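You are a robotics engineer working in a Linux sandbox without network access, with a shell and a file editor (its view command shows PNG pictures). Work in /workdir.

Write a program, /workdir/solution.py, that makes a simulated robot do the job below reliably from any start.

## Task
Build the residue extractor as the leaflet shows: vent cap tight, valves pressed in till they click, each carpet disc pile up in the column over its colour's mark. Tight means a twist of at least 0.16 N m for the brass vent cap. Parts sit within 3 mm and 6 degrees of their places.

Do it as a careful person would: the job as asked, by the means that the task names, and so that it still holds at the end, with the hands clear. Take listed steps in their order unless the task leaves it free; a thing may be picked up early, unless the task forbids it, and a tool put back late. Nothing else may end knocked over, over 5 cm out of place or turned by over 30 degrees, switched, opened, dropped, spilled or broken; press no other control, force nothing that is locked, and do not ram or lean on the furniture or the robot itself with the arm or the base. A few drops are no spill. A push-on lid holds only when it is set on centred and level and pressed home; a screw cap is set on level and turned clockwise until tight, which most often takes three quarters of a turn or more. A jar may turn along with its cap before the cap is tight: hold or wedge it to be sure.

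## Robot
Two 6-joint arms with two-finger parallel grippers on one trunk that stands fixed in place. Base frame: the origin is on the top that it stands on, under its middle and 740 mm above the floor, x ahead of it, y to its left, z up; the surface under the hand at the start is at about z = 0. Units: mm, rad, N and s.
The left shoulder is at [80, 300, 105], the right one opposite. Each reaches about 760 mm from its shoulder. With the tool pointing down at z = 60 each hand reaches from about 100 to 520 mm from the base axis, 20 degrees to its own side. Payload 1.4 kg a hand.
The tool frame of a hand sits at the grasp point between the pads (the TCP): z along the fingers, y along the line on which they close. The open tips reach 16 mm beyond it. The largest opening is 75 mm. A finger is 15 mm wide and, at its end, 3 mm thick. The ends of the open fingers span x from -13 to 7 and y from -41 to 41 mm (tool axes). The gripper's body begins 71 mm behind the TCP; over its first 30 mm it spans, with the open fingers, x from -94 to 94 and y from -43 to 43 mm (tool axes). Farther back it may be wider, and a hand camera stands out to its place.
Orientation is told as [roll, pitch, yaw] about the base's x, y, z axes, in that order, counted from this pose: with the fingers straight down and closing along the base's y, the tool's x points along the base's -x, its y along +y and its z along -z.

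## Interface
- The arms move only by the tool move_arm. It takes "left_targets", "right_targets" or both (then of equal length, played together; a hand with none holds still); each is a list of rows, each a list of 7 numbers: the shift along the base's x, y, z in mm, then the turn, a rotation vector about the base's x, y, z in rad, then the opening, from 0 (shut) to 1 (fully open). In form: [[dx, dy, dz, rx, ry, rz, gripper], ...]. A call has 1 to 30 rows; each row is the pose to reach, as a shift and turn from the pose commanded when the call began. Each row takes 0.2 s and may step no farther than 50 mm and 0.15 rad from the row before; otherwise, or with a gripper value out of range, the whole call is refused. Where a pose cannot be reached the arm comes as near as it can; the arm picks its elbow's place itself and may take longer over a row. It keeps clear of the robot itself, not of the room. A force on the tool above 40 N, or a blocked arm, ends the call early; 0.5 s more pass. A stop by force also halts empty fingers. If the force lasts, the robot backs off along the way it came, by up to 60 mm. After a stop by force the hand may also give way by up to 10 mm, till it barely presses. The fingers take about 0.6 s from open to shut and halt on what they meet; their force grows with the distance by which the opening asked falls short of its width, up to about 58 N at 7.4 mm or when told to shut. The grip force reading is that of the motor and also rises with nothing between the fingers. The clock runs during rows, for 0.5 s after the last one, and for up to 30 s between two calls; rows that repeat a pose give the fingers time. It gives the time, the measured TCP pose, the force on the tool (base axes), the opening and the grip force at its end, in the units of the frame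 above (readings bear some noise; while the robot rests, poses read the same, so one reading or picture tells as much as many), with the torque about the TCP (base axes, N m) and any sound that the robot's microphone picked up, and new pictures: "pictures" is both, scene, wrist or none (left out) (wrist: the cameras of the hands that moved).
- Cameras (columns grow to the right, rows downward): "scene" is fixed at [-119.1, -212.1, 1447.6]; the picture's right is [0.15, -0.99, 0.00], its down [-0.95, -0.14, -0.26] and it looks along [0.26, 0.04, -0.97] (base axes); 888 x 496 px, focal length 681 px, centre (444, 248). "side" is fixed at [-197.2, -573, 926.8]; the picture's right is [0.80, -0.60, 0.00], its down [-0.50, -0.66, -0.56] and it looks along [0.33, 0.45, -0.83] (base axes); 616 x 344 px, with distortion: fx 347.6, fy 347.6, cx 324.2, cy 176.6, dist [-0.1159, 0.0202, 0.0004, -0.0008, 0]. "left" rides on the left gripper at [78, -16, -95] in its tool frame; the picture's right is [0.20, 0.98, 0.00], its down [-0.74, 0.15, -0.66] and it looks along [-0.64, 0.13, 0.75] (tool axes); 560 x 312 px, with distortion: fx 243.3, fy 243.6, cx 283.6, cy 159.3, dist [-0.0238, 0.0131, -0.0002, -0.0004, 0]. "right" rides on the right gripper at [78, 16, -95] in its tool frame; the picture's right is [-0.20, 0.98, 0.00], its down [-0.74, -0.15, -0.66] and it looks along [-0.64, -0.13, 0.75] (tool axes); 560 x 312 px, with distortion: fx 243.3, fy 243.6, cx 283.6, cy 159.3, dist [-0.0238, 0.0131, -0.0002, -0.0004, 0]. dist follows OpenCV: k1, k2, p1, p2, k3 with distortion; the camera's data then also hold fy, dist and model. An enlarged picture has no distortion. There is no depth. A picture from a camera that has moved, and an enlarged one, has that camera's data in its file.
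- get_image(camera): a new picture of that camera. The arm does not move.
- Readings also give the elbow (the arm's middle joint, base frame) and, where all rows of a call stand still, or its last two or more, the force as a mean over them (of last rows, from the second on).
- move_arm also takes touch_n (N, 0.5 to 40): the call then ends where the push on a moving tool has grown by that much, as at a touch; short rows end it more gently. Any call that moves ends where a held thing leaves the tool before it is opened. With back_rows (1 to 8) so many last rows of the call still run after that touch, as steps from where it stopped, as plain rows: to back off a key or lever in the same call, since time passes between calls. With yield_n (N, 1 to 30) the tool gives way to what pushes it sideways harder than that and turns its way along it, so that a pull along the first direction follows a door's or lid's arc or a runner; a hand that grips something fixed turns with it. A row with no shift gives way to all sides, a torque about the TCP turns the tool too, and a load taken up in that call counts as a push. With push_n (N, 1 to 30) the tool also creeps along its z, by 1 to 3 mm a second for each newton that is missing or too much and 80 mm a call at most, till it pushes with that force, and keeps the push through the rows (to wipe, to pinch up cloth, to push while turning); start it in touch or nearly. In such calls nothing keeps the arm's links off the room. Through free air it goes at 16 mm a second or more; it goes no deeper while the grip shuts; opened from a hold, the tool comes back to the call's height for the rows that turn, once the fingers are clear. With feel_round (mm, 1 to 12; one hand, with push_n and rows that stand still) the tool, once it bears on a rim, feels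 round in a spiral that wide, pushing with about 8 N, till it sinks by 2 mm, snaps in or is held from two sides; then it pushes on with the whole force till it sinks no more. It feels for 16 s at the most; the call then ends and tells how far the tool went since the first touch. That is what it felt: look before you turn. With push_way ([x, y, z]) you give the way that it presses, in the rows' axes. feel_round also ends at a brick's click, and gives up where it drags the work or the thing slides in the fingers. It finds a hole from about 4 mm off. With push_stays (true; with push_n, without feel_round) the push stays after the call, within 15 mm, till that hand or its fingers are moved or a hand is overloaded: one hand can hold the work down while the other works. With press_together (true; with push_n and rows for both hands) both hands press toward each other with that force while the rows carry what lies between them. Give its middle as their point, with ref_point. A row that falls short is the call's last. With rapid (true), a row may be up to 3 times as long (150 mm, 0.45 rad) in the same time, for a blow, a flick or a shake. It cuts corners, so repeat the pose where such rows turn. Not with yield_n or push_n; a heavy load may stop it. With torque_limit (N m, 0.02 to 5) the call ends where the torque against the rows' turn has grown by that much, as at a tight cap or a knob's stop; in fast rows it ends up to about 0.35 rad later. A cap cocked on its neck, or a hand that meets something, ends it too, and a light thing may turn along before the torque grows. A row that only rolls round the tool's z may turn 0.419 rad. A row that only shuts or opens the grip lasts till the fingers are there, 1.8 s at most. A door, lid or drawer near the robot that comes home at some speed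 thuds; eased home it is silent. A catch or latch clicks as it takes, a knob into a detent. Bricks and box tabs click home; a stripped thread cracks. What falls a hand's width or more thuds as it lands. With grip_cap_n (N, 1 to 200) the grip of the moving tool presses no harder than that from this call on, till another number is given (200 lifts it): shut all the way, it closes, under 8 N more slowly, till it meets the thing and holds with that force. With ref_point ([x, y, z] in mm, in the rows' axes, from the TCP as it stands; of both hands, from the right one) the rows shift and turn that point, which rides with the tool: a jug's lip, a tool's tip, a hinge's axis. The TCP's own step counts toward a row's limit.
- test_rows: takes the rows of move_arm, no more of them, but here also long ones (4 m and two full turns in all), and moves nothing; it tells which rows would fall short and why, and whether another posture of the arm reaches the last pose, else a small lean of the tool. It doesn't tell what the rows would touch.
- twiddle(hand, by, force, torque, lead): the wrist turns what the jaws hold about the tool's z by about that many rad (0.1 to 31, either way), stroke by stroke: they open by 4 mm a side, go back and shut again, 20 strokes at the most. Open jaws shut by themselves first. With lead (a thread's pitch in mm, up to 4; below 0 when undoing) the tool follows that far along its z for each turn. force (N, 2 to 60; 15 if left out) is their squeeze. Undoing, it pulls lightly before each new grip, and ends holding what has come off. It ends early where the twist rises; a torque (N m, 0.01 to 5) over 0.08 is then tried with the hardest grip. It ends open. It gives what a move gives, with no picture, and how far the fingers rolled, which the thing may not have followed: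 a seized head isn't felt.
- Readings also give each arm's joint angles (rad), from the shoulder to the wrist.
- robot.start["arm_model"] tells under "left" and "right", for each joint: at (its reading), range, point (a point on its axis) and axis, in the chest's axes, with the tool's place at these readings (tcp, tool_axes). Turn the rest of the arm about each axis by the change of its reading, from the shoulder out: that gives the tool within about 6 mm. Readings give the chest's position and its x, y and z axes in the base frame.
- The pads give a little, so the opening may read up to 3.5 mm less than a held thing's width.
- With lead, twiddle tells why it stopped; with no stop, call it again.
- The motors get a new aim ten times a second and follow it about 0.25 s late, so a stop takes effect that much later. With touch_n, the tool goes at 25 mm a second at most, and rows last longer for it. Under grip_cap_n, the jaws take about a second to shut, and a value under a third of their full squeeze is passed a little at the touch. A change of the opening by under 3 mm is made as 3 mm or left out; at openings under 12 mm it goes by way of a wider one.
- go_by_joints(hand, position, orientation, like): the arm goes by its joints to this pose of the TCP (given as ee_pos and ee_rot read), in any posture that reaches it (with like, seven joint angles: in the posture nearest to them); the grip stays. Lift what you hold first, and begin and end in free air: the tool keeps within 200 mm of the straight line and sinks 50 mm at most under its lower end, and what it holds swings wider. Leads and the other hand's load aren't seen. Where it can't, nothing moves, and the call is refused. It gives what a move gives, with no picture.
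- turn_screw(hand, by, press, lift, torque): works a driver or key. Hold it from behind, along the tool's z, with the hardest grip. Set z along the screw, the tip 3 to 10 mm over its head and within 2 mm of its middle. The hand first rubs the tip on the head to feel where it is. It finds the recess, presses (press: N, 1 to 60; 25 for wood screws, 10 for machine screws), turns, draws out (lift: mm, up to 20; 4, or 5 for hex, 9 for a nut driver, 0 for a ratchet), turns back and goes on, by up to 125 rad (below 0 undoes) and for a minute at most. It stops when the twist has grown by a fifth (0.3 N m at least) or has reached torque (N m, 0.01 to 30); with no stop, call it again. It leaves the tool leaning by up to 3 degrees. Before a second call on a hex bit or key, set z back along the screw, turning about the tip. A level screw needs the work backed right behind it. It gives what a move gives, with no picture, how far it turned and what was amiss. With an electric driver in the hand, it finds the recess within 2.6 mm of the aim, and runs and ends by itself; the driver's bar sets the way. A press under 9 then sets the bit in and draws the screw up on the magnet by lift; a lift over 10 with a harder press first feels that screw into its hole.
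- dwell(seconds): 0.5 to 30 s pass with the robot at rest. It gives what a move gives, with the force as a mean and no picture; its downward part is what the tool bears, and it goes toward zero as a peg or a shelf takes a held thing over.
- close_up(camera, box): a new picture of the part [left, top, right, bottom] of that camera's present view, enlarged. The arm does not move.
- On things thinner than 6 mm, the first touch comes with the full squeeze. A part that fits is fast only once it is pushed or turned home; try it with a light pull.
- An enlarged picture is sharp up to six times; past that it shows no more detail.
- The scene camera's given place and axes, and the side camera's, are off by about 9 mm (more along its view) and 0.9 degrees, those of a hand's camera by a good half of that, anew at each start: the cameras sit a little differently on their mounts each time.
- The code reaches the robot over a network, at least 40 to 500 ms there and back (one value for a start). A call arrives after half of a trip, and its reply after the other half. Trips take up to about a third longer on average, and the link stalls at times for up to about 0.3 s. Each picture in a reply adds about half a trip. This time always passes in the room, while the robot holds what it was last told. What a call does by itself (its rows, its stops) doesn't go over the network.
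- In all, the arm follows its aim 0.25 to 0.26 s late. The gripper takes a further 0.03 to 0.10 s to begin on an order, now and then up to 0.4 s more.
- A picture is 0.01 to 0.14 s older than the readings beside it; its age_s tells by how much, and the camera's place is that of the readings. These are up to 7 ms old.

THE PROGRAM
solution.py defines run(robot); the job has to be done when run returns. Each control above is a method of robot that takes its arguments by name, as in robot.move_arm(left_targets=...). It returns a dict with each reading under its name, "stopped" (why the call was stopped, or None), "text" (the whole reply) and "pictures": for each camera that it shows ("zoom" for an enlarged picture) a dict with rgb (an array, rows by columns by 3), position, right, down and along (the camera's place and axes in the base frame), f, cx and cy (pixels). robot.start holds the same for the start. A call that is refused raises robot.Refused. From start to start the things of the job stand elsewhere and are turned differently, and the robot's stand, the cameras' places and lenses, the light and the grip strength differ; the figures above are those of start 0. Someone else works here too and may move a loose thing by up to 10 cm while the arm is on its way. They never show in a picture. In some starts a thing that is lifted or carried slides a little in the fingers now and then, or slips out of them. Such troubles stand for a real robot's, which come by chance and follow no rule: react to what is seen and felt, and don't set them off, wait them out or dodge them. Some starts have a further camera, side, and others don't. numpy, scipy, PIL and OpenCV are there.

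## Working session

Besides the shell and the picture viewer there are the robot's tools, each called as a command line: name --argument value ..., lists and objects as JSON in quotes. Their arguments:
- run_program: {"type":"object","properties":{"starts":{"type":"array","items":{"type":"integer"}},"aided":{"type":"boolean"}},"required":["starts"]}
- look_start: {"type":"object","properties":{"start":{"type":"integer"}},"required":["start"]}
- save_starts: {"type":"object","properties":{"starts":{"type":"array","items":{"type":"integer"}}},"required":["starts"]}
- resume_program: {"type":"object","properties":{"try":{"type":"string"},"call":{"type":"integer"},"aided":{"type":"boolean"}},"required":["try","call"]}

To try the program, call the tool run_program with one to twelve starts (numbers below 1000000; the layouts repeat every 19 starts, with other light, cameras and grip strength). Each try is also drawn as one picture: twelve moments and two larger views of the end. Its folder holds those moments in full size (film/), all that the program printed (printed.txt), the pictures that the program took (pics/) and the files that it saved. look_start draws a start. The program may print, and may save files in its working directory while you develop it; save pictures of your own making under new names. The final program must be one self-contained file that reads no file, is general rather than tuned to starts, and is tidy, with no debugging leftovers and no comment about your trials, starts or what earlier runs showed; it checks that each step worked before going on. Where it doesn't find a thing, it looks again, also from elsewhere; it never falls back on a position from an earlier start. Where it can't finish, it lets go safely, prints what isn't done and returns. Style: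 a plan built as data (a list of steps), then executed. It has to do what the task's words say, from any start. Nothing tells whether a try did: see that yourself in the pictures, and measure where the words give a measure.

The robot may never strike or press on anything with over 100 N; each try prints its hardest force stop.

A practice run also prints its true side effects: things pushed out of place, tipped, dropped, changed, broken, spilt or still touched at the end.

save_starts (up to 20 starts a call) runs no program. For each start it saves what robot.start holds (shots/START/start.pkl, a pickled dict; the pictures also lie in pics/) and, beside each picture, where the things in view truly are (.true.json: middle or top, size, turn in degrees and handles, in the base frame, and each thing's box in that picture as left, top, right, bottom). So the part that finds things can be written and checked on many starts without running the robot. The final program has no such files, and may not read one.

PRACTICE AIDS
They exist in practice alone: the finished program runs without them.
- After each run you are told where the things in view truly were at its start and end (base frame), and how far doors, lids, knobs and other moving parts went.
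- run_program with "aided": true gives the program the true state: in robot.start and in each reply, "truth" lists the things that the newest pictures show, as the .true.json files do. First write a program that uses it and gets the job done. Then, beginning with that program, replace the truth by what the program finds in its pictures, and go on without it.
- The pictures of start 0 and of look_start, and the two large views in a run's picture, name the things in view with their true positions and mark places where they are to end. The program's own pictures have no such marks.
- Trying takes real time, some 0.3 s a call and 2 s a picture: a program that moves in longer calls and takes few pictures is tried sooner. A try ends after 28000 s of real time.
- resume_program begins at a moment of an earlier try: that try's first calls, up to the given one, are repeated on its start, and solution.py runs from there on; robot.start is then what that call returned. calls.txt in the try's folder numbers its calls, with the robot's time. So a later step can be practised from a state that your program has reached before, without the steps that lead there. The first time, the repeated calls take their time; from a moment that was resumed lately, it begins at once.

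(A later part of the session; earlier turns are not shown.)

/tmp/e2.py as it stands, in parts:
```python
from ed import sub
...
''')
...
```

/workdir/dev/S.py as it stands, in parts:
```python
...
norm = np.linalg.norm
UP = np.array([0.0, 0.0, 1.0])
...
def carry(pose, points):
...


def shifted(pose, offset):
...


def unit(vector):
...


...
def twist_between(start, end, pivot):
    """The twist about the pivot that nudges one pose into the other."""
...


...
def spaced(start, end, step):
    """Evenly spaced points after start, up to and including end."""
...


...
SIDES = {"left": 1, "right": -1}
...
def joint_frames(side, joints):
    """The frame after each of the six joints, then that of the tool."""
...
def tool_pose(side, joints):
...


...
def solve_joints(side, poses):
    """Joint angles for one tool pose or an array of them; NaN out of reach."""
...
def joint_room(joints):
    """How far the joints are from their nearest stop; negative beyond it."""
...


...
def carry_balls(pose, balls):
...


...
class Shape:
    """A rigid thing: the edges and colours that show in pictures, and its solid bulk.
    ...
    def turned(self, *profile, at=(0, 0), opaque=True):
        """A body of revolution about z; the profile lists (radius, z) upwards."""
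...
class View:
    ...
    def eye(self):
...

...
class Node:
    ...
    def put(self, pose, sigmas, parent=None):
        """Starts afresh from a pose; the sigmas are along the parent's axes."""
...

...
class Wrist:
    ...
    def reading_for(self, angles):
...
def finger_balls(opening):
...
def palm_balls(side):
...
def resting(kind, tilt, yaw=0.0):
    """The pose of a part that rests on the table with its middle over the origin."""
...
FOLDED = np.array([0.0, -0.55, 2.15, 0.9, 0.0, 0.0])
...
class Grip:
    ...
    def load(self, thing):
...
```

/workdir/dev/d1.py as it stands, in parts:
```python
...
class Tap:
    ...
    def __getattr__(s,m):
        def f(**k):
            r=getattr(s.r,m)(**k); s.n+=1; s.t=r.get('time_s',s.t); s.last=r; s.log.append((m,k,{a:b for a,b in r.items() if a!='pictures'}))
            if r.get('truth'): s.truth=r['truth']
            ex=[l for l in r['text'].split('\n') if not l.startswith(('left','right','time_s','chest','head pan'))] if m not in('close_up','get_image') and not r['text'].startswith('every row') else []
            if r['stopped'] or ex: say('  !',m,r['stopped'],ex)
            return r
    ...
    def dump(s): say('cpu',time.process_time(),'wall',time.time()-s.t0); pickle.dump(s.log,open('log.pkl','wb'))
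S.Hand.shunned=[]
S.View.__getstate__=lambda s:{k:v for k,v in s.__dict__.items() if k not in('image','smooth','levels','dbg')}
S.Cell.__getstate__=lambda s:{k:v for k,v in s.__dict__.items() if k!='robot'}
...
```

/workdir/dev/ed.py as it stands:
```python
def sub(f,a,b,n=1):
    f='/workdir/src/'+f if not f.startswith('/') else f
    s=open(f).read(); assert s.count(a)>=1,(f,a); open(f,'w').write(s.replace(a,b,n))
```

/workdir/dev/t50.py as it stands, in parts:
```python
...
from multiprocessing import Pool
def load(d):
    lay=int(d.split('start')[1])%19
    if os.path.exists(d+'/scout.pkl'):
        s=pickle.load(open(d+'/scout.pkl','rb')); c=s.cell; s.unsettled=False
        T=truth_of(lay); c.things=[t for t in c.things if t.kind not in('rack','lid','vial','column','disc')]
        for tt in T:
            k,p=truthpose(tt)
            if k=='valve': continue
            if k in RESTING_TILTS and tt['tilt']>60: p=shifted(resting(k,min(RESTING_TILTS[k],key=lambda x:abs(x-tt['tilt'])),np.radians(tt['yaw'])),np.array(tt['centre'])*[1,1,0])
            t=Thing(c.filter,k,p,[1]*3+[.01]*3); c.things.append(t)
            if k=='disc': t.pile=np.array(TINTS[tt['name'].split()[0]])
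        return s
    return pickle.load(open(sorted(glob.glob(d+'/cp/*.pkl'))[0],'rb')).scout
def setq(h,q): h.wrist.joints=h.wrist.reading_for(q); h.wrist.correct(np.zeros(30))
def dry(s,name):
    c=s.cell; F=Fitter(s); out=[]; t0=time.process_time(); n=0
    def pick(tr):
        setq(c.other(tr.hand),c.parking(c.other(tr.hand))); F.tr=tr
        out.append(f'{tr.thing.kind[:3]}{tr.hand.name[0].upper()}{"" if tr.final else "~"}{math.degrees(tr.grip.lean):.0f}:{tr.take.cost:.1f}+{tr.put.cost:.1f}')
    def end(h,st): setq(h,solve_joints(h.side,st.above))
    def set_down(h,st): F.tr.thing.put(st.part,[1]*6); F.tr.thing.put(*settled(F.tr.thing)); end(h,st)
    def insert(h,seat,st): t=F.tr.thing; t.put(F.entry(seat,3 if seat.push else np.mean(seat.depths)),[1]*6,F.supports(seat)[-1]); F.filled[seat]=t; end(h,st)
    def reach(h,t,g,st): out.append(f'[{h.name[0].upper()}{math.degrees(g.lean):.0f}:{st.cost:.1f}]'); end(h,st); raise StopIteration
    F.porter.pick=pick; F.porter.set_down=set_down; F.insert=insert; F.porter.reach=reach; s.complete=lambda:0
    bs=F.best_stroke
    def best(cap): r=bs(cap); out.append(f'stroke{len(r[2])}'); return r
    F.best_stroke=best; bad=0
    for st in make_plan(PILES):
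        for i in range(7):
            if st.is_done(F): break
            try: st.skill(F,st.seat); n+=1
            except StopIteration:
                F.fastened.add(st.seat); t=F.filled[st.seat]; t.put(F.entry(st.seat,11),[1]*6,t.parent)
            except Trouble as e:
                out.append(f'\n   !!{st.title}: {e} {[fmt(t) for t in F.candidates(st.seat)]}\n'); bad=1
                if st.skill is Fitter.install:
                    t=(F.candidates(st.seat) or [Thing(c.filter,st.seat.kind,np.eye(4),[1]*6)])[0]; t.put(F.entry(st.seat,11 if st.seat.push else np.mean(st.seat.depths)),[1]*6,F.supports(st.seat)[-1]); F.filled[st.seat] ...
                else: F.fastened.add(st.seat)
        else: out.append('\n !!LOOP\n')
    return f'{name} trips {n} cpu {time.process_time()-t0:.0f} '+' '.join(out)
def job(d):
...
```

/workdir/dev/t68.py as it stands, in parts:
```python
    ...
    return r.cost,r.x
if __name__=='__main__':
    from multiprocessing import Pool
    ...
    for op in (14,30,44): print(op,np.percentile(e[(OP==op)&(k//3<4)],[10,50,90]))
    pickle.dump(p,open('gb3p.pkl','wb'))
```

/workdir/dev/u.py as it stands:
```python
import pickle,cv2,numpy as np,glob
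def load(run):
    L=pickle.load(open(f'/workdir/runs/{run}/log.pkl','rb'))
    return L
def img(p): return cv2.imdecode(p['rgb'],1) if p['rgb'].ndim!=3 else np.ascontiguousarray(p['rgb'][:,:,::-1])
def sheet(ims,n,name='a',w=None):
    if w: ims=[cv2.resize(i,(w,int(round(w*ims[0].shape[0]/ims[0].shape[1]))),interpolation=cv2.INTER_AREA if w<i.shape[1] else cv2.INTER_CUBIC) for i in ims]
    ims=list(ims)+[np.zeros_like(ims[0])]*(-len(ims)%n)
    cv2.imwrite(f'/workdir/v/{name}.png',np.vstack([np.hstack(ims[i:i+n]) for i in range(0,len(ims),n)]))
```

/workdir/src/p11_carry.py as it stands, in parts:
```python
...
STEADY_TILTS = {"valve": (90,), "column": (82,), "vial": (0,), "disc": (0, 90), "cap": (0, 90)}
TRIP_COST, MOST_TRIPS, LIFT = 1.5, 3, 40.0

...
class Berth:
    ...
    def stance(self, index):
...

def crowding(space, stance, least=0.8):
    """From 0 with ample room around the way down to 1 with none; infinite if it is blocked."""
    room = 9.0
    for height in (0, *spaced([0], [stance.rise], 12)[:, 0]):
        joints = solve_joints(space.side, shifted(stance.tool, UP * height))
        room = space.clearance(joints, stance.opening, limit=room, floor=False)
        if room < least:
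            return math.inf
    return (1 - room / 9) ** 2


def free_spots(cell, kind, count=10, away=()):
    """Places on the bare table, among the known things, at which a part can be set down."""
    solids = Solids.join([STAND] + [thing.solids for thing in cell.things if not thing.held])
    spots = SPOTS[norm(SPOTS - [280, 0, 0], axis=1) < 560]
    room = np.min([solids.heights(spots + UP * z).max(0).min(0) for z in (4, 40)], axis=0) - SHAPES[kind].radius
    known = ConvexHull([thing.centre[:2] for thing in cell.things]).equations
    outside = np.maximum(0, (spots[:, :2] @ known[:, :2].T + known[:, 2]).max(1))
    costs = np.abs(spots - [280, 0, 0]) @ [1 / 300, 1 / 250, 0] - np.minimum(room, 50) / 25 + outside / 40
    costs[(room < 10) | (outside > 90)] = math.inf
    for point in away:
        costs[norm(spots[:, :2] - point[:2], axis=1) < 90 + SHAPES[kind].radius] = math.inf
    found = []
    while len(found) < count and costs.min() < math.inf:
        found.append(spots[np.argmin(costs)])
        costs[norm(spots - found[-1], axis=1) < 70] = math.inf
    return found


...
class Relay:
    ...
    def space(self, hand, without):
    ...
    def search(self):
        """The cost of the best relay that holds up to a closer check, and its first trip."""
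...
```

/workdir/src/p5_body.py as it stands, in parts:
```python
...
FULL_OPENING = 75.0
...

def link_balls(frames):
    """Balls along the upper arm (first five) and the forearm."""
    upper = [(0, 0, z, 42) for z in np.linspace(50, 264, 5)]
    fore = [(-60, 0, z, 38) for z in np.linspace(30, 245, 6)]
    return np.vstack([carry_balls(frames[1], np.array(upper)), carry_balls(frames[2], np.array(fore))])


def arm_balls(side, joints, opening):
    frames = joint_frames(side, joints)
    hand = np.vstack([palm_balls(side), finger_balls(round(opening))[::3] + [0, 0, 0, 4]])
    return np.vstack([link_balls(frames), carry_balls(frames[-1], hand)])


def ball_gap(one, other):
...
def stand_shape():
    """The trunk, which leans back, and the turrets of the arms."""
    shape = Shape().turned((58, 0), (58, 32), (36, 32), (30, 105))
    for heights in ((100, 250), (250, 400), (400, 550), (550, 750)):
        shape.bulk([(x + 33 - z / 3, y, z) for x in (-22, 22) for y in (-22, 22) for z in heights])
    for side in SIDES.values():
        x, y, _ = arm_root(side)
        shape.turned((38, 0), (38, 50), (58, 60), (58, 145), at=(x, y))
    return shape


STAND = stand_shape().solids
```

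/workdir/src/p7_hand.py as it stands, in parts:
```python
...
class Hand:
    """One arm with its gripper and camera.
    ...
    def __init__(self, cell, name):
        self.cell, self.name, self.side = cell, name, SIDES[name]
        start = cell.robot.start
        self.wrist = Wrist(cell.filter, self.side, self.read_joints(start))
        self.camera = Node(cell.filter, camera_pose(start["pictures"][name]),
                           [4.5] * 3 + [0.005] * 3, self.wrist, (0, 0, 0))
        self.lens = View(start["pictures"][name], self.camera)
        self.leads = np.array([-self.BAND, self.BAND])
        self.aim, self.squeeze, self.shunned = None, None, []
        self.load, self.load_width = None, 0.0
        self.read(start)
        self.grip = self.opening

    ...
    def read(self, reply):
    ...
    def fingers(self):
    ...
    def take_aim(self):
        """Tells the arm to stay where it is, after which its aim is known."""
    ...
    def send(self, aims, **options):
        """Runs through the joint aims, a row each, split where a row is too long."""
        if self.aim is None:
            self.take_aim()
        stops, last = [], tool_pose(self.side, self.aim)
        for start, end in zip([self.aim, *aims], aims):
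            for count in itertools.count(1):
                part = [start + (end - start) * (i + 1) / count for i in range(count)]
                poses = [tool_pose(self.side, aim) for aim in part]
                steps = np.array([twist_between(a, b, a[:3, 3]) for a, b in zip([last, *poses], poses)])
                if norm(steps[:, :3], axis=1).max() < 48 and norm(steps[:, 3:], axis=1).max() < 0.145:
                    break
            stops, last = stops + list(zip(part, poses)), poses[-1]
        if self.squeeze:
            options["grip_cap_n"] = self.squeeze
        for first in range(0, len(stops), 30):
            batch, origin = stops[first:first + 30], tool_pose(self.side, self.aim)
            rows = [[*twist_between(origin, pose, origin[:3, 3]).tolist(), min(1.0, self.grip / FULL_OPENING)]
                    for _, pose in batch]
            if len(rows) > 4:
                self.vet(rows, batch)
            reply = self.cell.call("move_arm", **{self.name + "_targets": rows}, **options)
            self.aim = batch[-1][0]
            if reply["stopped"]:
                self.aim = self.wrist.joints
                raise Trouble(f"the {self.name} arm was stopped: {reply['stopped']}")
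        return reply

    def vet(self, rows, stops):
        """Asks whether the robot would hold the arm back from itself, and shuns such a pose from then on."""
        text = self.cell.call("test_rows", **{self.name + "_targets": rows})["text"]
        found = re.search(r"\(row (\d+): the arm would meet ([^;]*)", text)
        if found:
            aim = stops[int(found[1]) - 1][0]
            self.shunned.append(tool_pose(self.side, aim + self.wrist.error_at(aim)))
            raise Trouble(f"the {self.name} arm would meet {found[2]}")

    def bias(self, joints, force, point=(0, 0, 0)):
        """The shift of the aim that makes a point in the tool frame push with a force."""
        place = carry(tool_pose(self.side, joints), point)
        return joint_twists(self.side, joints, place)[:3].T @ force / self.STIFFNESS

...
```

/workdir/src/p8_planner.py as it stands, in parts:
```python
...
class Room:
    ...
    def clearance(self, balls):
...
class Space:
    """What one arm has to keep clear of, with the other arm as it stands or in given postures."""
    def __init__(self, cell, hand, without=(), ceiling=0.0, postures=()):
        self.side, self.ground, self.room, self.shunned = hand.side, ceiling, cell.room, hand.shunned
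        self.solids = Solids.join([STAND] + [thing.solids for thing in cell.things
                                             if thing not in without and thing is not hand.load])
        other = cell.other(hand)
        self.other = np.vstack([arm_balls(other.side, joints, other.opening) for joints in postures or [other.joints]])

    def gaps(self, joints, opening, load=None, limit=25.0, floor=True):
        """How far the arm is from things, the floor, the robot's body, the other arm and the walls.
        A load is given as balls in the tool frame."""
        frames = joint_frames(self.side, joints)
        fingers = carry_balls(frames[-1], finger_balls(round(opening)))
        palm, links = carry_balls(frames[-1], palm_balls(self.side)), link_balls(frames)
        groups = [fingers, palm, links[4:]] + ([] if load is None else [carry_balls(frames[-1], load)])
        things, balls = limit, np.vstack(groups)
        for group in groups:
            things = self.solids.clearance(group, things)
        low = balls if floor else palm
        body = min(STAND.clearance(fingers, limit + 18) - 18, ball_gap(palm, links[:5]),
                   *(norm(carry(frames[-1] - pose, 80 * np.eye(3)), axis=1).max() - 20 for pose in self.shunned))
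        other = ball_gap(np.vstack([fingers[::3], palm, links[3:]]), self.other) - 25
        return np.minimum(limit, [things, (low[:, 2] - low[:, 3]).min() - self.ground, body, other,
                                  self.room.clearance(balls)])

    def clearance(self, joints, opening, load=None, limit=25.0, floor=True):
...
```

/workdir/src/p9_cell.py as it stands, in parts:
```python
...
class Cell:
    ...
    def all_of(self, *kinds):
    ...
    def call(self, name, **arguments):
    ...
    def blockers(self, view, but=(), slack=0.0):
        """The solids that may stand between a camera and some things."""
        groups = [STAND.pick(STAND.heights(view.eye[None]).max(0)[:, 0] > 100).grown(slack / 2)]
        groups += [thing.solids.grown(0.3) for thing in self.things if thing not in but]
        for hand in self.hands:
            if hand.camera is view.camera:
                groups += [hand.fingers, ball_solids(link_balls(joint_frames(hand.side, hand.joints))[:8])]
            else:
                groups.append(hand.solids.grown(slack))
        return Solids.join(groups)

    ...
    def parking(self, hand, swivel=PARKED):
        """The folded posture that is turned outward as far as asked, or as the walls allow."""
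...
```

View /workdir/v/a.png

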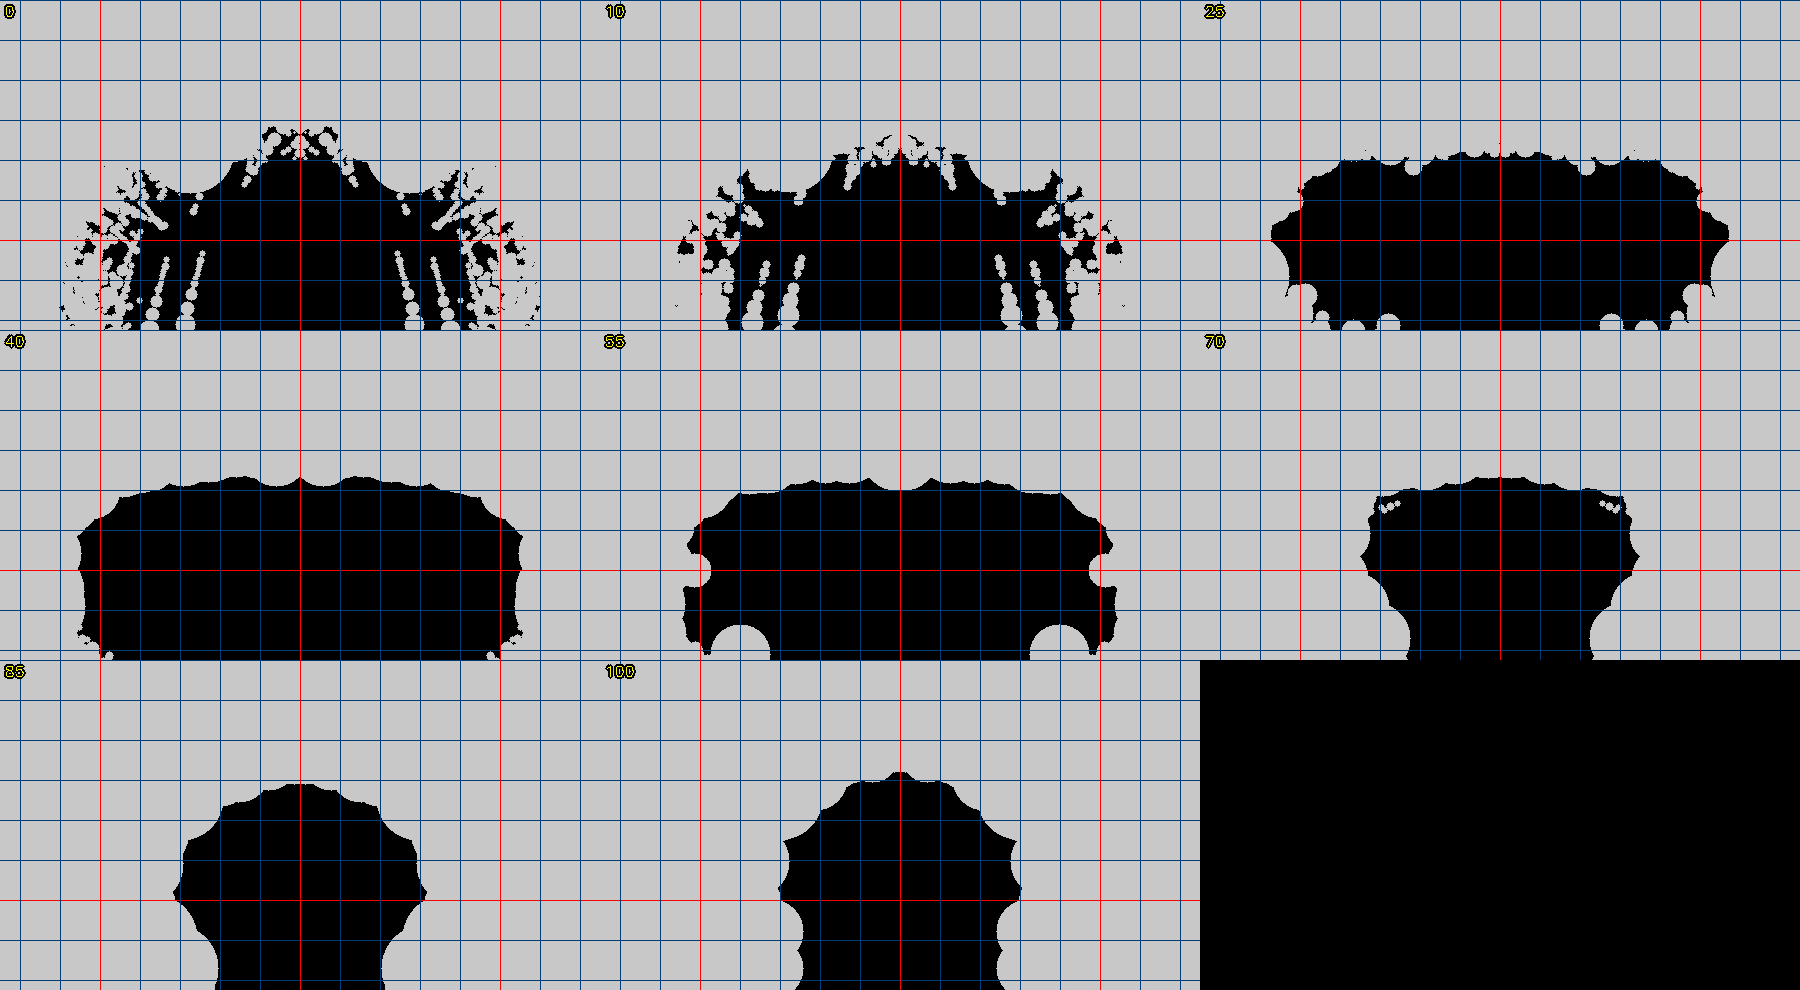

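```bash
cd /workdir/dev; cat > t72.py <<'E'
from d1 import *
from scipy.optimize import least_squares
np.set_printoptions(precision=1)
B,G=pickle.load(open('gb3.pkl','rb'))
B2,_=pickle.load(open('gb2.pkl','rb'))
B+=[(11,solve_joints(-1,T),None,sh,0,41,'body',np.r_[1,FOLDED[1:]]) for s,x,y,T,sh in B2]
FR=np.array([joint_frames(-1,b[1]) for b in B]); FO=np.array([joint_frames(1,b[7]) for b in B]); Y=-np.array([b[3] for b in B]); OP=np.array([b[5] for b in B]); T=FR[:,-1]; SS=np.array([b[0] for b in B])
P=palm_balls(-1); HB=np.array([np.vstack([finger_balls(round(o))[::3],P]) for o in OP]); nf=len(finger_balls(30)[::3])
grp=np.r_[np.zeros(nf,int),np.ones(20,int),np.full(4,2),np.full(4,3),4]
def rel(F): R=np.linalg.inv(F)@T; return np.einsum('nij,nkj->nki',R[:,:3,:3],HB[...,:3])+R[:,None,:3,3]
W=rel(np.eye(4)); c0=W.copy(); c0[...,0]-=60; c0[...,1]=np.abs(c0[...,1])-300
c1,c2,o1,o2=rel(FR[:,0]),rel(FR[:,1]),rel(FO[:,0]),rel(FO[:,1])
def box(c,h): d=np.abs(c)-h; return norm(np.maximum(d,0),axis=-1)+np.minimum(d.max(-1),0)
names='base_l base_z base_R sh_x sh_z sh_l sh_R up_x up_R0 up_R1 up_R2 fing tip motor stalk cam footR footz footr post_z post_a post_R othermargin'.split()
p0=np.array([70,35,42,20,0,10,42,0,45,42,32,5,0,0,0,0,25,15,40,100,33,22,0.]); w=np.array([20,15,15,15,15,10,15,10,15,15,15,10,8,10,10,10,25,20,25,50,10,15,25])
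def model(p):
    d0=box(c0-[0,0,p[1]],np.array([0,p[0],0]))-p[2]
    sh=lambda c:box(c-[p[3],0,p[4]],np.array([0,p[5],0]))-p[6]
    up=lambda c:box(c-[p[7],0,132],np.array([0,0,132]))-np.interp(c[...,2],[0,50,110],p[8:11])
    foot=np.hypot(np.maximum(np.hypot(W[...,0],W[...,1])-p[16],0),W[...,2]-p[17])-p[18]
    u=unit([-p[20]/100,0,1]); d=W-[0,0,p[19]]; t=np.clip(d@u,-p[19],900); post=norm(d-t[...,None]*u,axis=-1)-p[21]
    m=np.r_[p[11],0,p[13:16]][grp]+(grp==0)*p[12]*(HB[...,2]+50)/64
    return np.stack([d0,sh(c1),up(c2),sh(o1)-p[22],up(o2)-p[22],foot,post],-1)-(HB[...,3]+m)[...,None]
r=least_squares(lambda p:np.r_[model(p).min((1,2))-Y,(p-p0)*.05],p0,bounds=(p0-w,p0+w),loss='soft_l1',f_scale=2,max_nfev=25); p=r.x; D=model(p); e=D.min((1,2))-Y
print(r.cost,dict(zip(names,p.round(1).tolist()))); print(np.percentile(e,[1,10,25,50,75,90,99])); k=D.reshape(len(D),-1).argmin(1)
for o in range(7):
  for g in range(5):
        s=(grp[k//7]==g)&(k%7==o)
        if s.sum()>5: print('base shoulder upper oshoulder oupper foot post'.split()[o],'fing rail motor stalk cam'.split()[g],s.sum(),np.percentile(e[s],[2,10,50,90,98]))
E
time OMP_NUM_THREADS=1 python t72.py
```

```text
21133.69365525653 {'base_l': 72.0, 'base_z': 36.5, 'base_R': 41.3, 'sh_x': 20.5, 'sh_z': 4.8, 'sh_l': 7.3, 'sh_R': 45.2, 'up_x': -3.9, 'up_R0': 49.9, 'up_R1': 46.5, 'up_R2': 36.6, 'fing': 8.1, 'tip': -5.0, 'motor': -3.2, 'stalk': -0.2, 'cam': -3.8, 'footR': 45.3, 'footz': 34.9, 'footr': 15.0, 'post_z': 71.8, 'post_a': 38.1, 'post_R': 35.2, 'othermargin': -4.0}
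[-15.   -6.7  -3.2  -0.1   3.7  10.   25.6]
base fing 953 [-15.7  -8.1  -0.1   7.9  23.7]
base rail 105 [-7.8 -4.6 -0.4  7.6 12.4]
base cam 62 [-14.7 -10.7   1.9   9.9  15.2]
shoulder fing 165 [-10.9  -7.4  -1.1  12.   16.4]
shoulder rail 142 [-9.9 -7.  -0.1 18.9 22.9]
shoulder motor 67 [-6.3 -4.2 -0.9  5.2  9.6]
shoulder stalk 9 [-6.7 -6.2 -0.9  4.6  6.1]
shoulder cam 197 [-8.  -3.2  0.5  4.2  8.6]
upper fing 35 [-5.5 -3.  -0.   2.9  5.1]
upper rail 98 [-6.7 -5.5 -1.4  4.8  6. ]
upper cam 349 [-5.3 -3.4  0.3  4.6  8.4]
oshoulder fing 24 [-12.6  -7.4   1.   12.2  42. ]
oshoulder rail 13 [-2.7 -0.7  3.8  7.3  7.9]
oshoulder cam 16 [-6.1 -4.7 -2.1  3.7  5.4]
oupper fing 8 [-6.5 -6.5 -4.6 18.2 29.5]
oupper cam 16 [-5.4 -4.  -1.6  3.2  4.7]
foot fing 128 [-9.7 -7.2 -0.6 14.5 20.4]
foot rail 13 [-12.6 -10.8  15.1  21.6  25.2]
foot cam 13 [-5.8 -5.2 -1.9  3.5 16.3]
post fing 142 [-15.4 -10.8   3.4  15.2  21.2]
post rail 57 [-14.   -9.4   2.   18.   35.1]
post motor 18 [-9.  -8.2  8.3 30.4 31.4]
post stalk 8 [-7.4 -7.2 -0.9  6.2  6.5]
post cam 98 [-11.9  -9.9  -2.6   3.7   6.1]
real	0m36.627s
user	0m33.437s
sys	0m3.184s
```

```bash
cd /workdir/dev; cat > t73.py <<'E'
from d1 import *
from scipy.optimize import least_squares
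import sys
np.set_printoptions(precision=1)
B,G=pickle.load(open('gb3.pkl','rb'))
B2,_=pickle.load(open('gb2.pkl','rb'))
B+=[(11,solve_joints(-1,T),None,sh,0,41,'body',np.r_[1,FOLDED[1:]]) for s,x,y,T,sh in B2]
FR=np.array([joint_frames(-1,b[1]) for b in B]); FO=np.array([joint_frames(1,b[7]) for b in B]); Y=-np.array([b[3] for b in B]); OP=np.array([b[5] for b in B]); T=FR[:,-1]; SS=np.array([b[0] for b in B])
RL=[(np.linalg.inv(F)@T).astype(np.float64) for F in (np.eye(4),FR[:,0],FR[:,1],FO[:,0],FO[:,1])]
names='base_l base_z base_R sh_x sh_z sh_l sh_R up_x up_R0 up_R1 up_R2 footR footz footr post_z post_a post_R'.split()
o0=np.array([72,36,41,20,0,7,45,0,48,45,35,35,30,25,80,35,30.]); w0=np.array([20,15,15,15,15,7,15,10,15,15,15,35,30,25,50,10,15])
CAP=np.array([(-8,5,0,-35,12,-45,20),(-75,0,-75,-10,0,-75,42),(-44,0,-100,-44,0,-160,38),(-5,0,-121,60,12,-121,14),(80,10,-108,88,24,-108,22),(-70,12,-55,-10,12,-55,15)],float)
p0=np.r_[o0,CAP.ravel()]; w=np.r_[w0,np.tile([35]*6+[14],len(CAP))]; K=6; tt=np.linspace(0,1,K)[:,None]
def seg(c,ax,lo,hi):
    d=c.copy(); d[...,ax]-=np.clip(c[...,ax],lo,hi); return np.sqrt((d*d).sum(-1))
def model(p):
    C=p[17:].reshape(-1,7); H=[];r=[]
    for i,c in enumerate(C):
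        pts=c[:3]+(c[3:6]-c[:3])*tt
        if i in(0,5):
            a=pts+OP[:,None,None]*[0,.5,0]; H+=[a,a*[1,-1,1]]; r+=[c[6]]*2*K
        else: H.append(np.broadcast_to(pts,(len(OP),K,3))); r+=[c[6]]*K
    H=np.concatenate(H,1); W,c1,c2,o1,o2=[H@R[:,:3,:3].transpose(0,2,1)+R[:,None,:3,3] for R in RL]
    c0=W-[60,0,p[1]]; c0[...,1]=np.abs(c0[...,1])-300
    sh=lambda c:seg(c-[p[3],0,p[4]],1,-p[5],p[5])-p[6]
    up=lambda c:seg(c-[p[7],0,0],2,0,264)-np.interp(c[...,2],[0,50,110],p[8:11])
    foot=np.hypot(np.maximum(np.hypot(W[...,0],W[...,1])-p[11],0),W[...,2]-p[12])-p[13]
    u=unit([-p[15]/100,0,1]); d=W-[0,0,p[14]]; t=np.clip(d@u,-p[14],900); post=norm(d-t[...,None]*u,axis=-1)-p[16]
    return np.stack([seg(c0,1,-p[0],p[0])-p[2],sh(c1),up(c2),sh(o1),up(o2),foot,post],-1)-np.array(r)[:,None]
def fit(seed):
    s=np.clip(p0+np.r_[o0*0,np.random.default_rng(seed).normal(0,6*(seed>0),CAP.size)],p0-w+.1,p0+w-.1)
    r=least_squares(lambda p:np.r_[model(p).min((1,2))-Y,(p-p0)*.05],s,bounds=(p0-w,p0+w),loss='soft_l1',f_scale=2,max_nfev=22); return r.cost,r.x
if __name__=='__main__':
  from multiprocessing import Pool
  R=sorted(Pool(2).map(fit,range(4)),key=lambda r:r[0]); print([round(r[0]) for r in R]); p=R[0][1]; pickle.dump(p,open('gb3p.pkl','wb'))
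  D=model(p); e=D.min((1,2))-Y; grp=np.repeat([0,0,1,2,3,4,5,5],K)
  print(dict(zip(names,p.round(1).tolist()))); print(p[17:].reshape(-1,7)); print(np.percentile(e,[1,10,25,50,75,90,99])); k=D.reshape(len(D),-1).argmin(1)
  for o in range(7):
    for g in range(6):
        s=(grp[k//7]==g)&(k%7==o)
        if s.sum()>20: print('base shoulder upper oshoulder oupper foot post'.split()[o],g,s.sum(),np.percentile(e[s],[2,10,50,90,98]))
E
time OMP_NUM_THREADS=1 python t73.py
```

```text
[17192, 17309, 17357, 17513]
{'base_l': 70.6, 'base_z': 38.8, 'base_R': 37.7, 'sh_x': 16.3, 'sh_z': 14.0, 'sh_l': 14.0, 'sh_R': 36.1, 'up_x': 3.0, 'up_R0': 40.7, 'up_R1': 41.7, 'up_R2': 32.9, 'footR': 70.0, 'footz': 45.0, 'footr': 0.8, 'post_z': 60.4, 'post_a': 35.8, 'post_R': 34.5}
[[   5.6    4.9    8.4  -56.8   15.   -33.7   10. ]
 [ -55.8    2.7  -87.9  -20.    -4.2  -83.5   48.1]
 [ -43.1    2.9 -104.   -41.9   -1.3 -167.1   37.5]
 [  -0.4   -1.1 -126.1   38.9    1.2 -121.7   15. ]
 [  93.3   14.  -119.6   83.3   27.3 -112.3   13.4]
 [ -86.9   20.9  -64.9    0.6   18.7  -46.2   15.5]]
[-14.8  -5.6  -2.6  -0.1   2.9   7.7  22.7]
base 0 650 [-14.   -8.3  -0.3   7.2  16.9]
base 1 45 [-8.  -6.7 -1.4  4.4  6.6]
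base 4 62 [-16.8 -12.1   0.6  10.8  14.4]
base 5 351 [-5.5 -3.8  0.2 16.1 22.4]
shoulder 1 28 [-8.2 -5.7  2.9  4.5  4.6]
shoulder 2 26 [-4.4 -3.8 -0.2  7.   7.5]
shoulder 4 82 [-5.3 -3.5 -1.6  0.9  5.6]
shoulder 5 69 [-12.   -8.3   6.5  10.8  13. ]
upper 1 124 [-6.4 -4.5  0.3  5.1 16.6]
upper 2 36 [-3.1 -1.9 -0.6 10.5 12.3]
upper 4 475 [-5.1 -2.4  0.4  3.5  6.1]
upper 5 212 [-6.9 -5.3 -1.6 12.7 23.1]
oshoulder 5 22 [-10.7  -5.7  -0.6   7.4  17.4]
foot 0 92 [-5.8 -3.   0.6  6.6 13.8]
foot 5 51 [-10.8  -6.4  -1.4   6.3  21.4]
post 0 56 [-14.5 -10.9   0.9  11.6  15.2]
post 1 28 [-11.6  -9.4  -1.4   6.1  21. ]
post 4 96 [-14.4 -10.2  -1.2   4.9   7.4]
post 5 122 [-15.2  -9.4   1.1  12.8  19.7]
real	1m51.145s
user	2m34.566s
sys	0m53.833s
```

```bash
cd /workdir/dev; cat > /tmp/e3.py <<'E'
from ed import sub
def cut(f,a,b,new):
    f='/workdir/src/'+f; s=open(f).read(); i=s.index(a); j=s.index(b,i) if b else len(s); open(f,'w').write(s[:i]+new+s[j:])
cut('p5_body.py','def link_balls','def arm_balls','''def link_balls(frames):
    """Balls along the upper arm (first six) and the forearm."""
    upper = [(0, 0, 0, 48), (-4, 0, 50, 46)] + [(-4, 0, z, 38) for z in np.linspace(100, 264, 4)]
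    fore = [(-60, 0, z, 38) for z in np.linspace(30, 245, 6)]
    return np.vstack([carry_balls(frames[1], np.array(upper)), carry_balls(frames[2], np.array(fore))])


''')
sub('p5_body.py','shape = Shape().turned((58, 0), (58, 32), (36, 32), (30, 105))','shape = Shape().turned((48, 0), (48, 32), (36, 32), (30, 105))')
sub('p5_body.py','(58, 60), (58, 145)','(50, 60), (50, 145)')
sub('p5_body.py','STAND = stand_shape().solids\n','''STAND = stand_shape().solids
KEEP_OUT = np.array([(60, 300 * side + y, 36.5, 42) for side in SIDES.values() for y in range(-72, 73, 24)]
                    + [(x, y, 35, 30) for x, y, _ in carry(np.eye(4), np.zeros((0, 3)))]
                    + [(32 * math.cos(angle), 32 * math.sin(angle), 30, 30) for angle in np.arange(0, 6.2, 0.7)]
                    + [(0.38 * (72 - z), 0, z, 35) for z in range(60, 480, 30)])
'''.replace("                    + [(x, y, 35, 30) for x, y, _ in carry(np.eye(4), np.zeros((0, 3)))]\n",""))
sub('p9_cell.py','hand.joints))[:8])]','hand.joints))[:9])]')
sub('p8_planner.py','self.side, self.ground, self.room, self.shunned = hand.side, ceiling, cell.room, hand.shunned','self.hand, self.side, self.ground, self.room = hand, hand.side, ceiling, cell.room')
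sub('p8_planner.py','groups = [fingers, palm, links[4:]]','groups = [fingers, palm, links[5:]]')
cut('p8_planner.py','        body = min(STAND','        return np.minimum(limit','''        hand = np.vstack([fingers[::3] + [0, 0, 0, 6], palm])
        body = ball_gap(hand, np.vstack([KEEP_OUT, links[:6], self.other[:3]])) + 7
        other = ball_gap(np.vstack([hand, links[4:]]), self.other[3:]) - 22
''')
sub('p7_hand.py','self.aim, self.squeeze, self.shunned = None, None, []','self.aim, self.squeeze = None, None')
sub('p7_hand.py','''            if len(rows) > 4:
                self.vet(rows, batch)
''','')
cut('p7_hand.py','    def vet(','    def bias(','''    def permits(self, path, opening):
        """Whether the robot, which keeps clear of itself, would let the arm follow some joint angles."""
        if self.aim is None:
            self.take_aim()
        path = [self.wrist.reading_for(joints) for joints in path[:12]]
        aloft = np.r_[path[0][0], 0.0, 1.3, 1.0, 0.0, path[0][5]]
        lead_in = [*np.linspace(self.aim, aloft, 7)[1:], *np.linspace(aloft, path[0], 7)[1:-1]]
        origin = tool_pose(self.side, self.aim)
        rows = [self.row(origin, tool_pose(self.side, joints), opening) for joints in lead_in + path]
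        text = self.cell.call("test_rows", **{self.name + "_targets": rows})["text"]
        short = re.search(r"fall short: row ([\\d, ]+)", text)
        return not short or int(short[1].split()[-1]) <= len(lead_in)

    @staticmethod
    def row(origin, pose, opening):
        return [*twist_between(origin, pose, origin[:3, 3]).tolist(), min(1.0, opening / FULL_OPENING)]

''')
cut('p7_hand.py','            rows = [[*twist_between(origin','            reply = self.cell.call("move_arm"','''            rows = [self.row(origin, pose, self.grip) for _, pose in batch]
''')
cut('p11_carry.py','def crowding','def free_spots','''def crowding(space, stance, least=0.8):
    """From 0 with ample room around the way down to 1 with none; infinite if it is blocked."""
    path = solve_joints(space.side, np.array([shifted(stance.tool, UP * height)
                                              for height in (0, *spaced([0], [stance.rise], 12)[:, 0])]))
    if joint_room(path).min() < 0:
        return math.inf
    room = 9.0
    for joints in path:
        room = space.clearance(joints, stance.opening, limit=room, floor=False)
        if room < least:
            return math.inf
    near_body = min(space.gaps(joints, stance.opening)[2] for joints in path[[0, -1]]) < 24
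    if near_body and not space.hand.permits(path[::-1], stance.opening):
        return math.inf
    return (1 - room / 9) ** 2


''')
sub('p11_carry.py','1.5, 3, 40.0','1.5, 3, 30.0')
sub('/workdir/dev/d1.py','S.Hand.shunned=[]\n','')
sub('/workdir/dev/d1.py',"if m not in('close_up','get_image') and not r['text'].startswith('every row') else []","if m not in('close_up','get_image','test_rows') else []")
sub('/workdir/dev/t50.py',"def load(d):\n","""NT=[0]
def permits(h,path,op):
    NT[0]+=1; return min(Space(h.cell,h,postures=[h.cell.parking(h.cell.other(h))]).gaps(q,op)[2] for q in path)>float(os.environ.get('GAP',5))
S.Hand.permits=permits
def load(d):\n""")
sub('/workdir/dev/t50.py',"trips {n} cpu","trips {n} tests {NT[0]} cpu")
sub('/workdir/dev/t50.py',"out=[]; t0=","out=[]; NT[0]=0; t0=")
sub('/workdir/dev/t50.py',"if t.kind not in('rack','lid','vial','column','disc')]\n","if t.kind not in('rack','lid','vial','column','disc')]\n")
sub('/workdir/dev/t50.py',"    return pickle.load(open(sorted(glob.glob(d+'/cp/*.pkl'))[0],'rb')).scout","""    s=pickle.load(open(sorted(glob.glob(d+'/cp/*.pkl'))[0],'rb')).scout
    for t in s.cell.all_of('cap'): t.put(shifted(resting('cap',0),t.centre*[1,1,0]),t.sigmas)
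    return s""")
E
PYTHONPATH=. python /tmp/e3.py; cat >> ed.py <<'E'
def cut(f,a,b,new):
    f='/workdir/src/'+f; s=open(f).read(); i=s.index(a); j=s.index(b,i) if b else len(s); open(f,'w').write(s[:i]+new+s[j:])
E
python build.py; sed -i 's/ )\?$//' /dev/null; time python t50.py 018_ | grep -E "^018|!!|Error" | sed -E 's/(cpu [0-9]+).*/\1/'
```

```text
018_start211 L2 trips 19 tests 141 cpu 17
018_start213 L4 trips 19 tests 158 cpu 24
   !!put vial 4 into the rack: no way was found to bring a vial to its place ['vial@[139,-293,28]']
018_start214 L5 trips 20 tests 121 cpu 9
018_start216 L7 trips 21 tests 76 cpu 12
018_start219 L10 trips 21 tests 141 cpu 29
   !!put vial 4 into the rack: no way was found to bring a vial to its place ['vial@[118,-128,11]']
   !!set valve 4 on its port: no valve was found []
018_start220 L11 trips 21 tests 399 cpu 42
   !!put column 3 into its valve: no way was found to bring a column to its place ['column@[224,-149,33]', 'column@[86,-84,33]']
018_start221 L12 trips 20 tests 181 cpu 13
018_start222 L13 trips 19 tests 180 cpu 9
018_start224 L15 trips 20 tests 59 cpu 11
018_start225 L16 trips 20 tests 128 cpu 30
018_start226 L17 trips 16 tests 23 cpu 7
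   !!put vial 4 into the rack: no way was found to bring a vial to its place ['vial@[757,-431,28]']
   !!put the lid on: no way was found to bring a lid to its place ['lid@[634,-198,20]']
   !!put the green disc into its column: no disc was found []
018_start227 L18 trips 20 tests 90 cpu 9sed: couldn't edit /dev/null: not a regular file

real	1m49.008s
user	3m31.464s
sys	0m0.283s
```

```bash
cd /workdir; ls; cat solution.py; cat dev/d2.py; wc -l src/*; ls runs | tail -20
```

```text
dev
pics
runs
shots
solution.py
src
start0
v
import sys; sys.path.insert(0,'/workdir/dev')
import e2
def run(robot): e2.go(robot)
from d1 import *
import d1
traced(S.Scout,'recheck','complete','doubt'); traced(S.Scout,'read_marks',result=True)
traced(S.Porter,'set_down','set_aside','back_off','write_off','recover')
traced(S.Fitter,'insert','line_up','clearing_trip'); traced(S.Fitter,'enter','verify','stroke','watchers',result=True)
def wrap(cls,name):
    def deco(g):
        fn=getattr(cls,name); setattr(cls,name,functools.wraps(fn)(lambda *a,**k:g(fn,*a,**k)))
    return deco
def deg(v): return np.degrees(v).round(1)
@wrap(S.Porter,'pick')
def _(fn,self,t):
    say('  PICK',t.hand,t.thing,'final' if t.final else 'to '+fmt(t.put.part),'lean',round(math.degrees(t.grip.lean)),'h',t.grip.height,'cost',t.take.cost,t.put.cost); return fn(self,t)
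@wrap(S.Porter,'pinch')
def _(fn,self,h,t,g,sq):
    try: return fn(self,h,t,g,sq)
    finally: say('    pinch',h.opening,'of',g.width,'F',d1.TAP.last.get(h.name+'_finger_force'))
@wrap(S.Hand,'steer')
def _(fn,self,miss,scales,*a):
    e=miss()[1]; n=d1.TAP.n; r=fn(self,miss,scales,*a); f=miss()[1]; say('    steer',e[:3].round(1),deg(e[3:]),'->',f[:3].round(1),'in',d1.TAP.n-n); return r
@wrap(S.Fitter,'look_at')
def _(fn,self,names,seat,t,*a):
    r=fn(self,names,seat,t,*a); a_,l,d=self.placing(seat,t); say('    placing',t.kind,'aside',a_,'lean',math.degrees(l),'depth',d,'seen',[x.kind for x in r]); return r
@wrap(S.Fitter,'bear_down')
def _(fn,self,h,t,forces):
    p=h.pose; r=fn(self,h,t,forces); say('    pushed',(h.pose-p)[:3,3],self.cell.sounds); return r
@wrap(S.Job,'advance')
def _(fn,self):
    T=d1.TAP; os.makedirs('cp',exist_ok=True)
    if self.plan:
        pickle.dump(self,open(f'cp/{T.n:04d}.pkl','wb'))
        if 'cmp' not in T.__dict__: T.cmp=1; say('missing',self.scout.missing()); compare(self.cell,start_number())
        say('=====',next((s.title for s in self.open_steps()),'END'),'cpu',time.process_time())
        if STOP(self): return False
    try:
        if not self.plan:
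            if not self.tidy: self.fitter.porter.recover(); self.tidy=True
            self.scout.survey(); self.plan=make_plan(self.scout.read_marks()); return True
        return fn(self)
    except Trouble as e: say('  TROUBLE',str(e)); raise
STOP=lambda job:False
def go(robot,resume=None,finish=True):
    tap=Tap(robot)
    try:
        if resume: job=pickle.load(open(resume,'rb')); job.cell.robot=tap; tap.cmp=1
        else: job=Job(tap)
        try: job.work()
        finally:
            if finish: job.finish()
    except Exception: say(traceback.format_exc()); print(traceback.format_exc()[-300:])
    finally: tap.dump()
   294 src/p10_scout.py
   276 src/p11_carry.py
   156 src/p12_work.py
   310 src/p13_fit.py
    91 src/p14_plan.py
   165 src/p1_geometry.py
   200 src/p2_shapes.py
   128 src/p3_parts.py
   375 src/p4_vision.py
    89 src/p5_body.py
   138 src/p6_search.py
   215 src/p7_hand.py
   127 src/p8_planner.py
   197 src/p9_cell.py
  2761 total
018_start226
018_start227
019_start214
019_start221
019_start222
020_start0
021_start0
021_start1
021_start2
021_start3
021_start4
021_start5
022_start0
022_start1
022_start10
022_start2
022_start3
022_start4
022_start8
022_start9
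```

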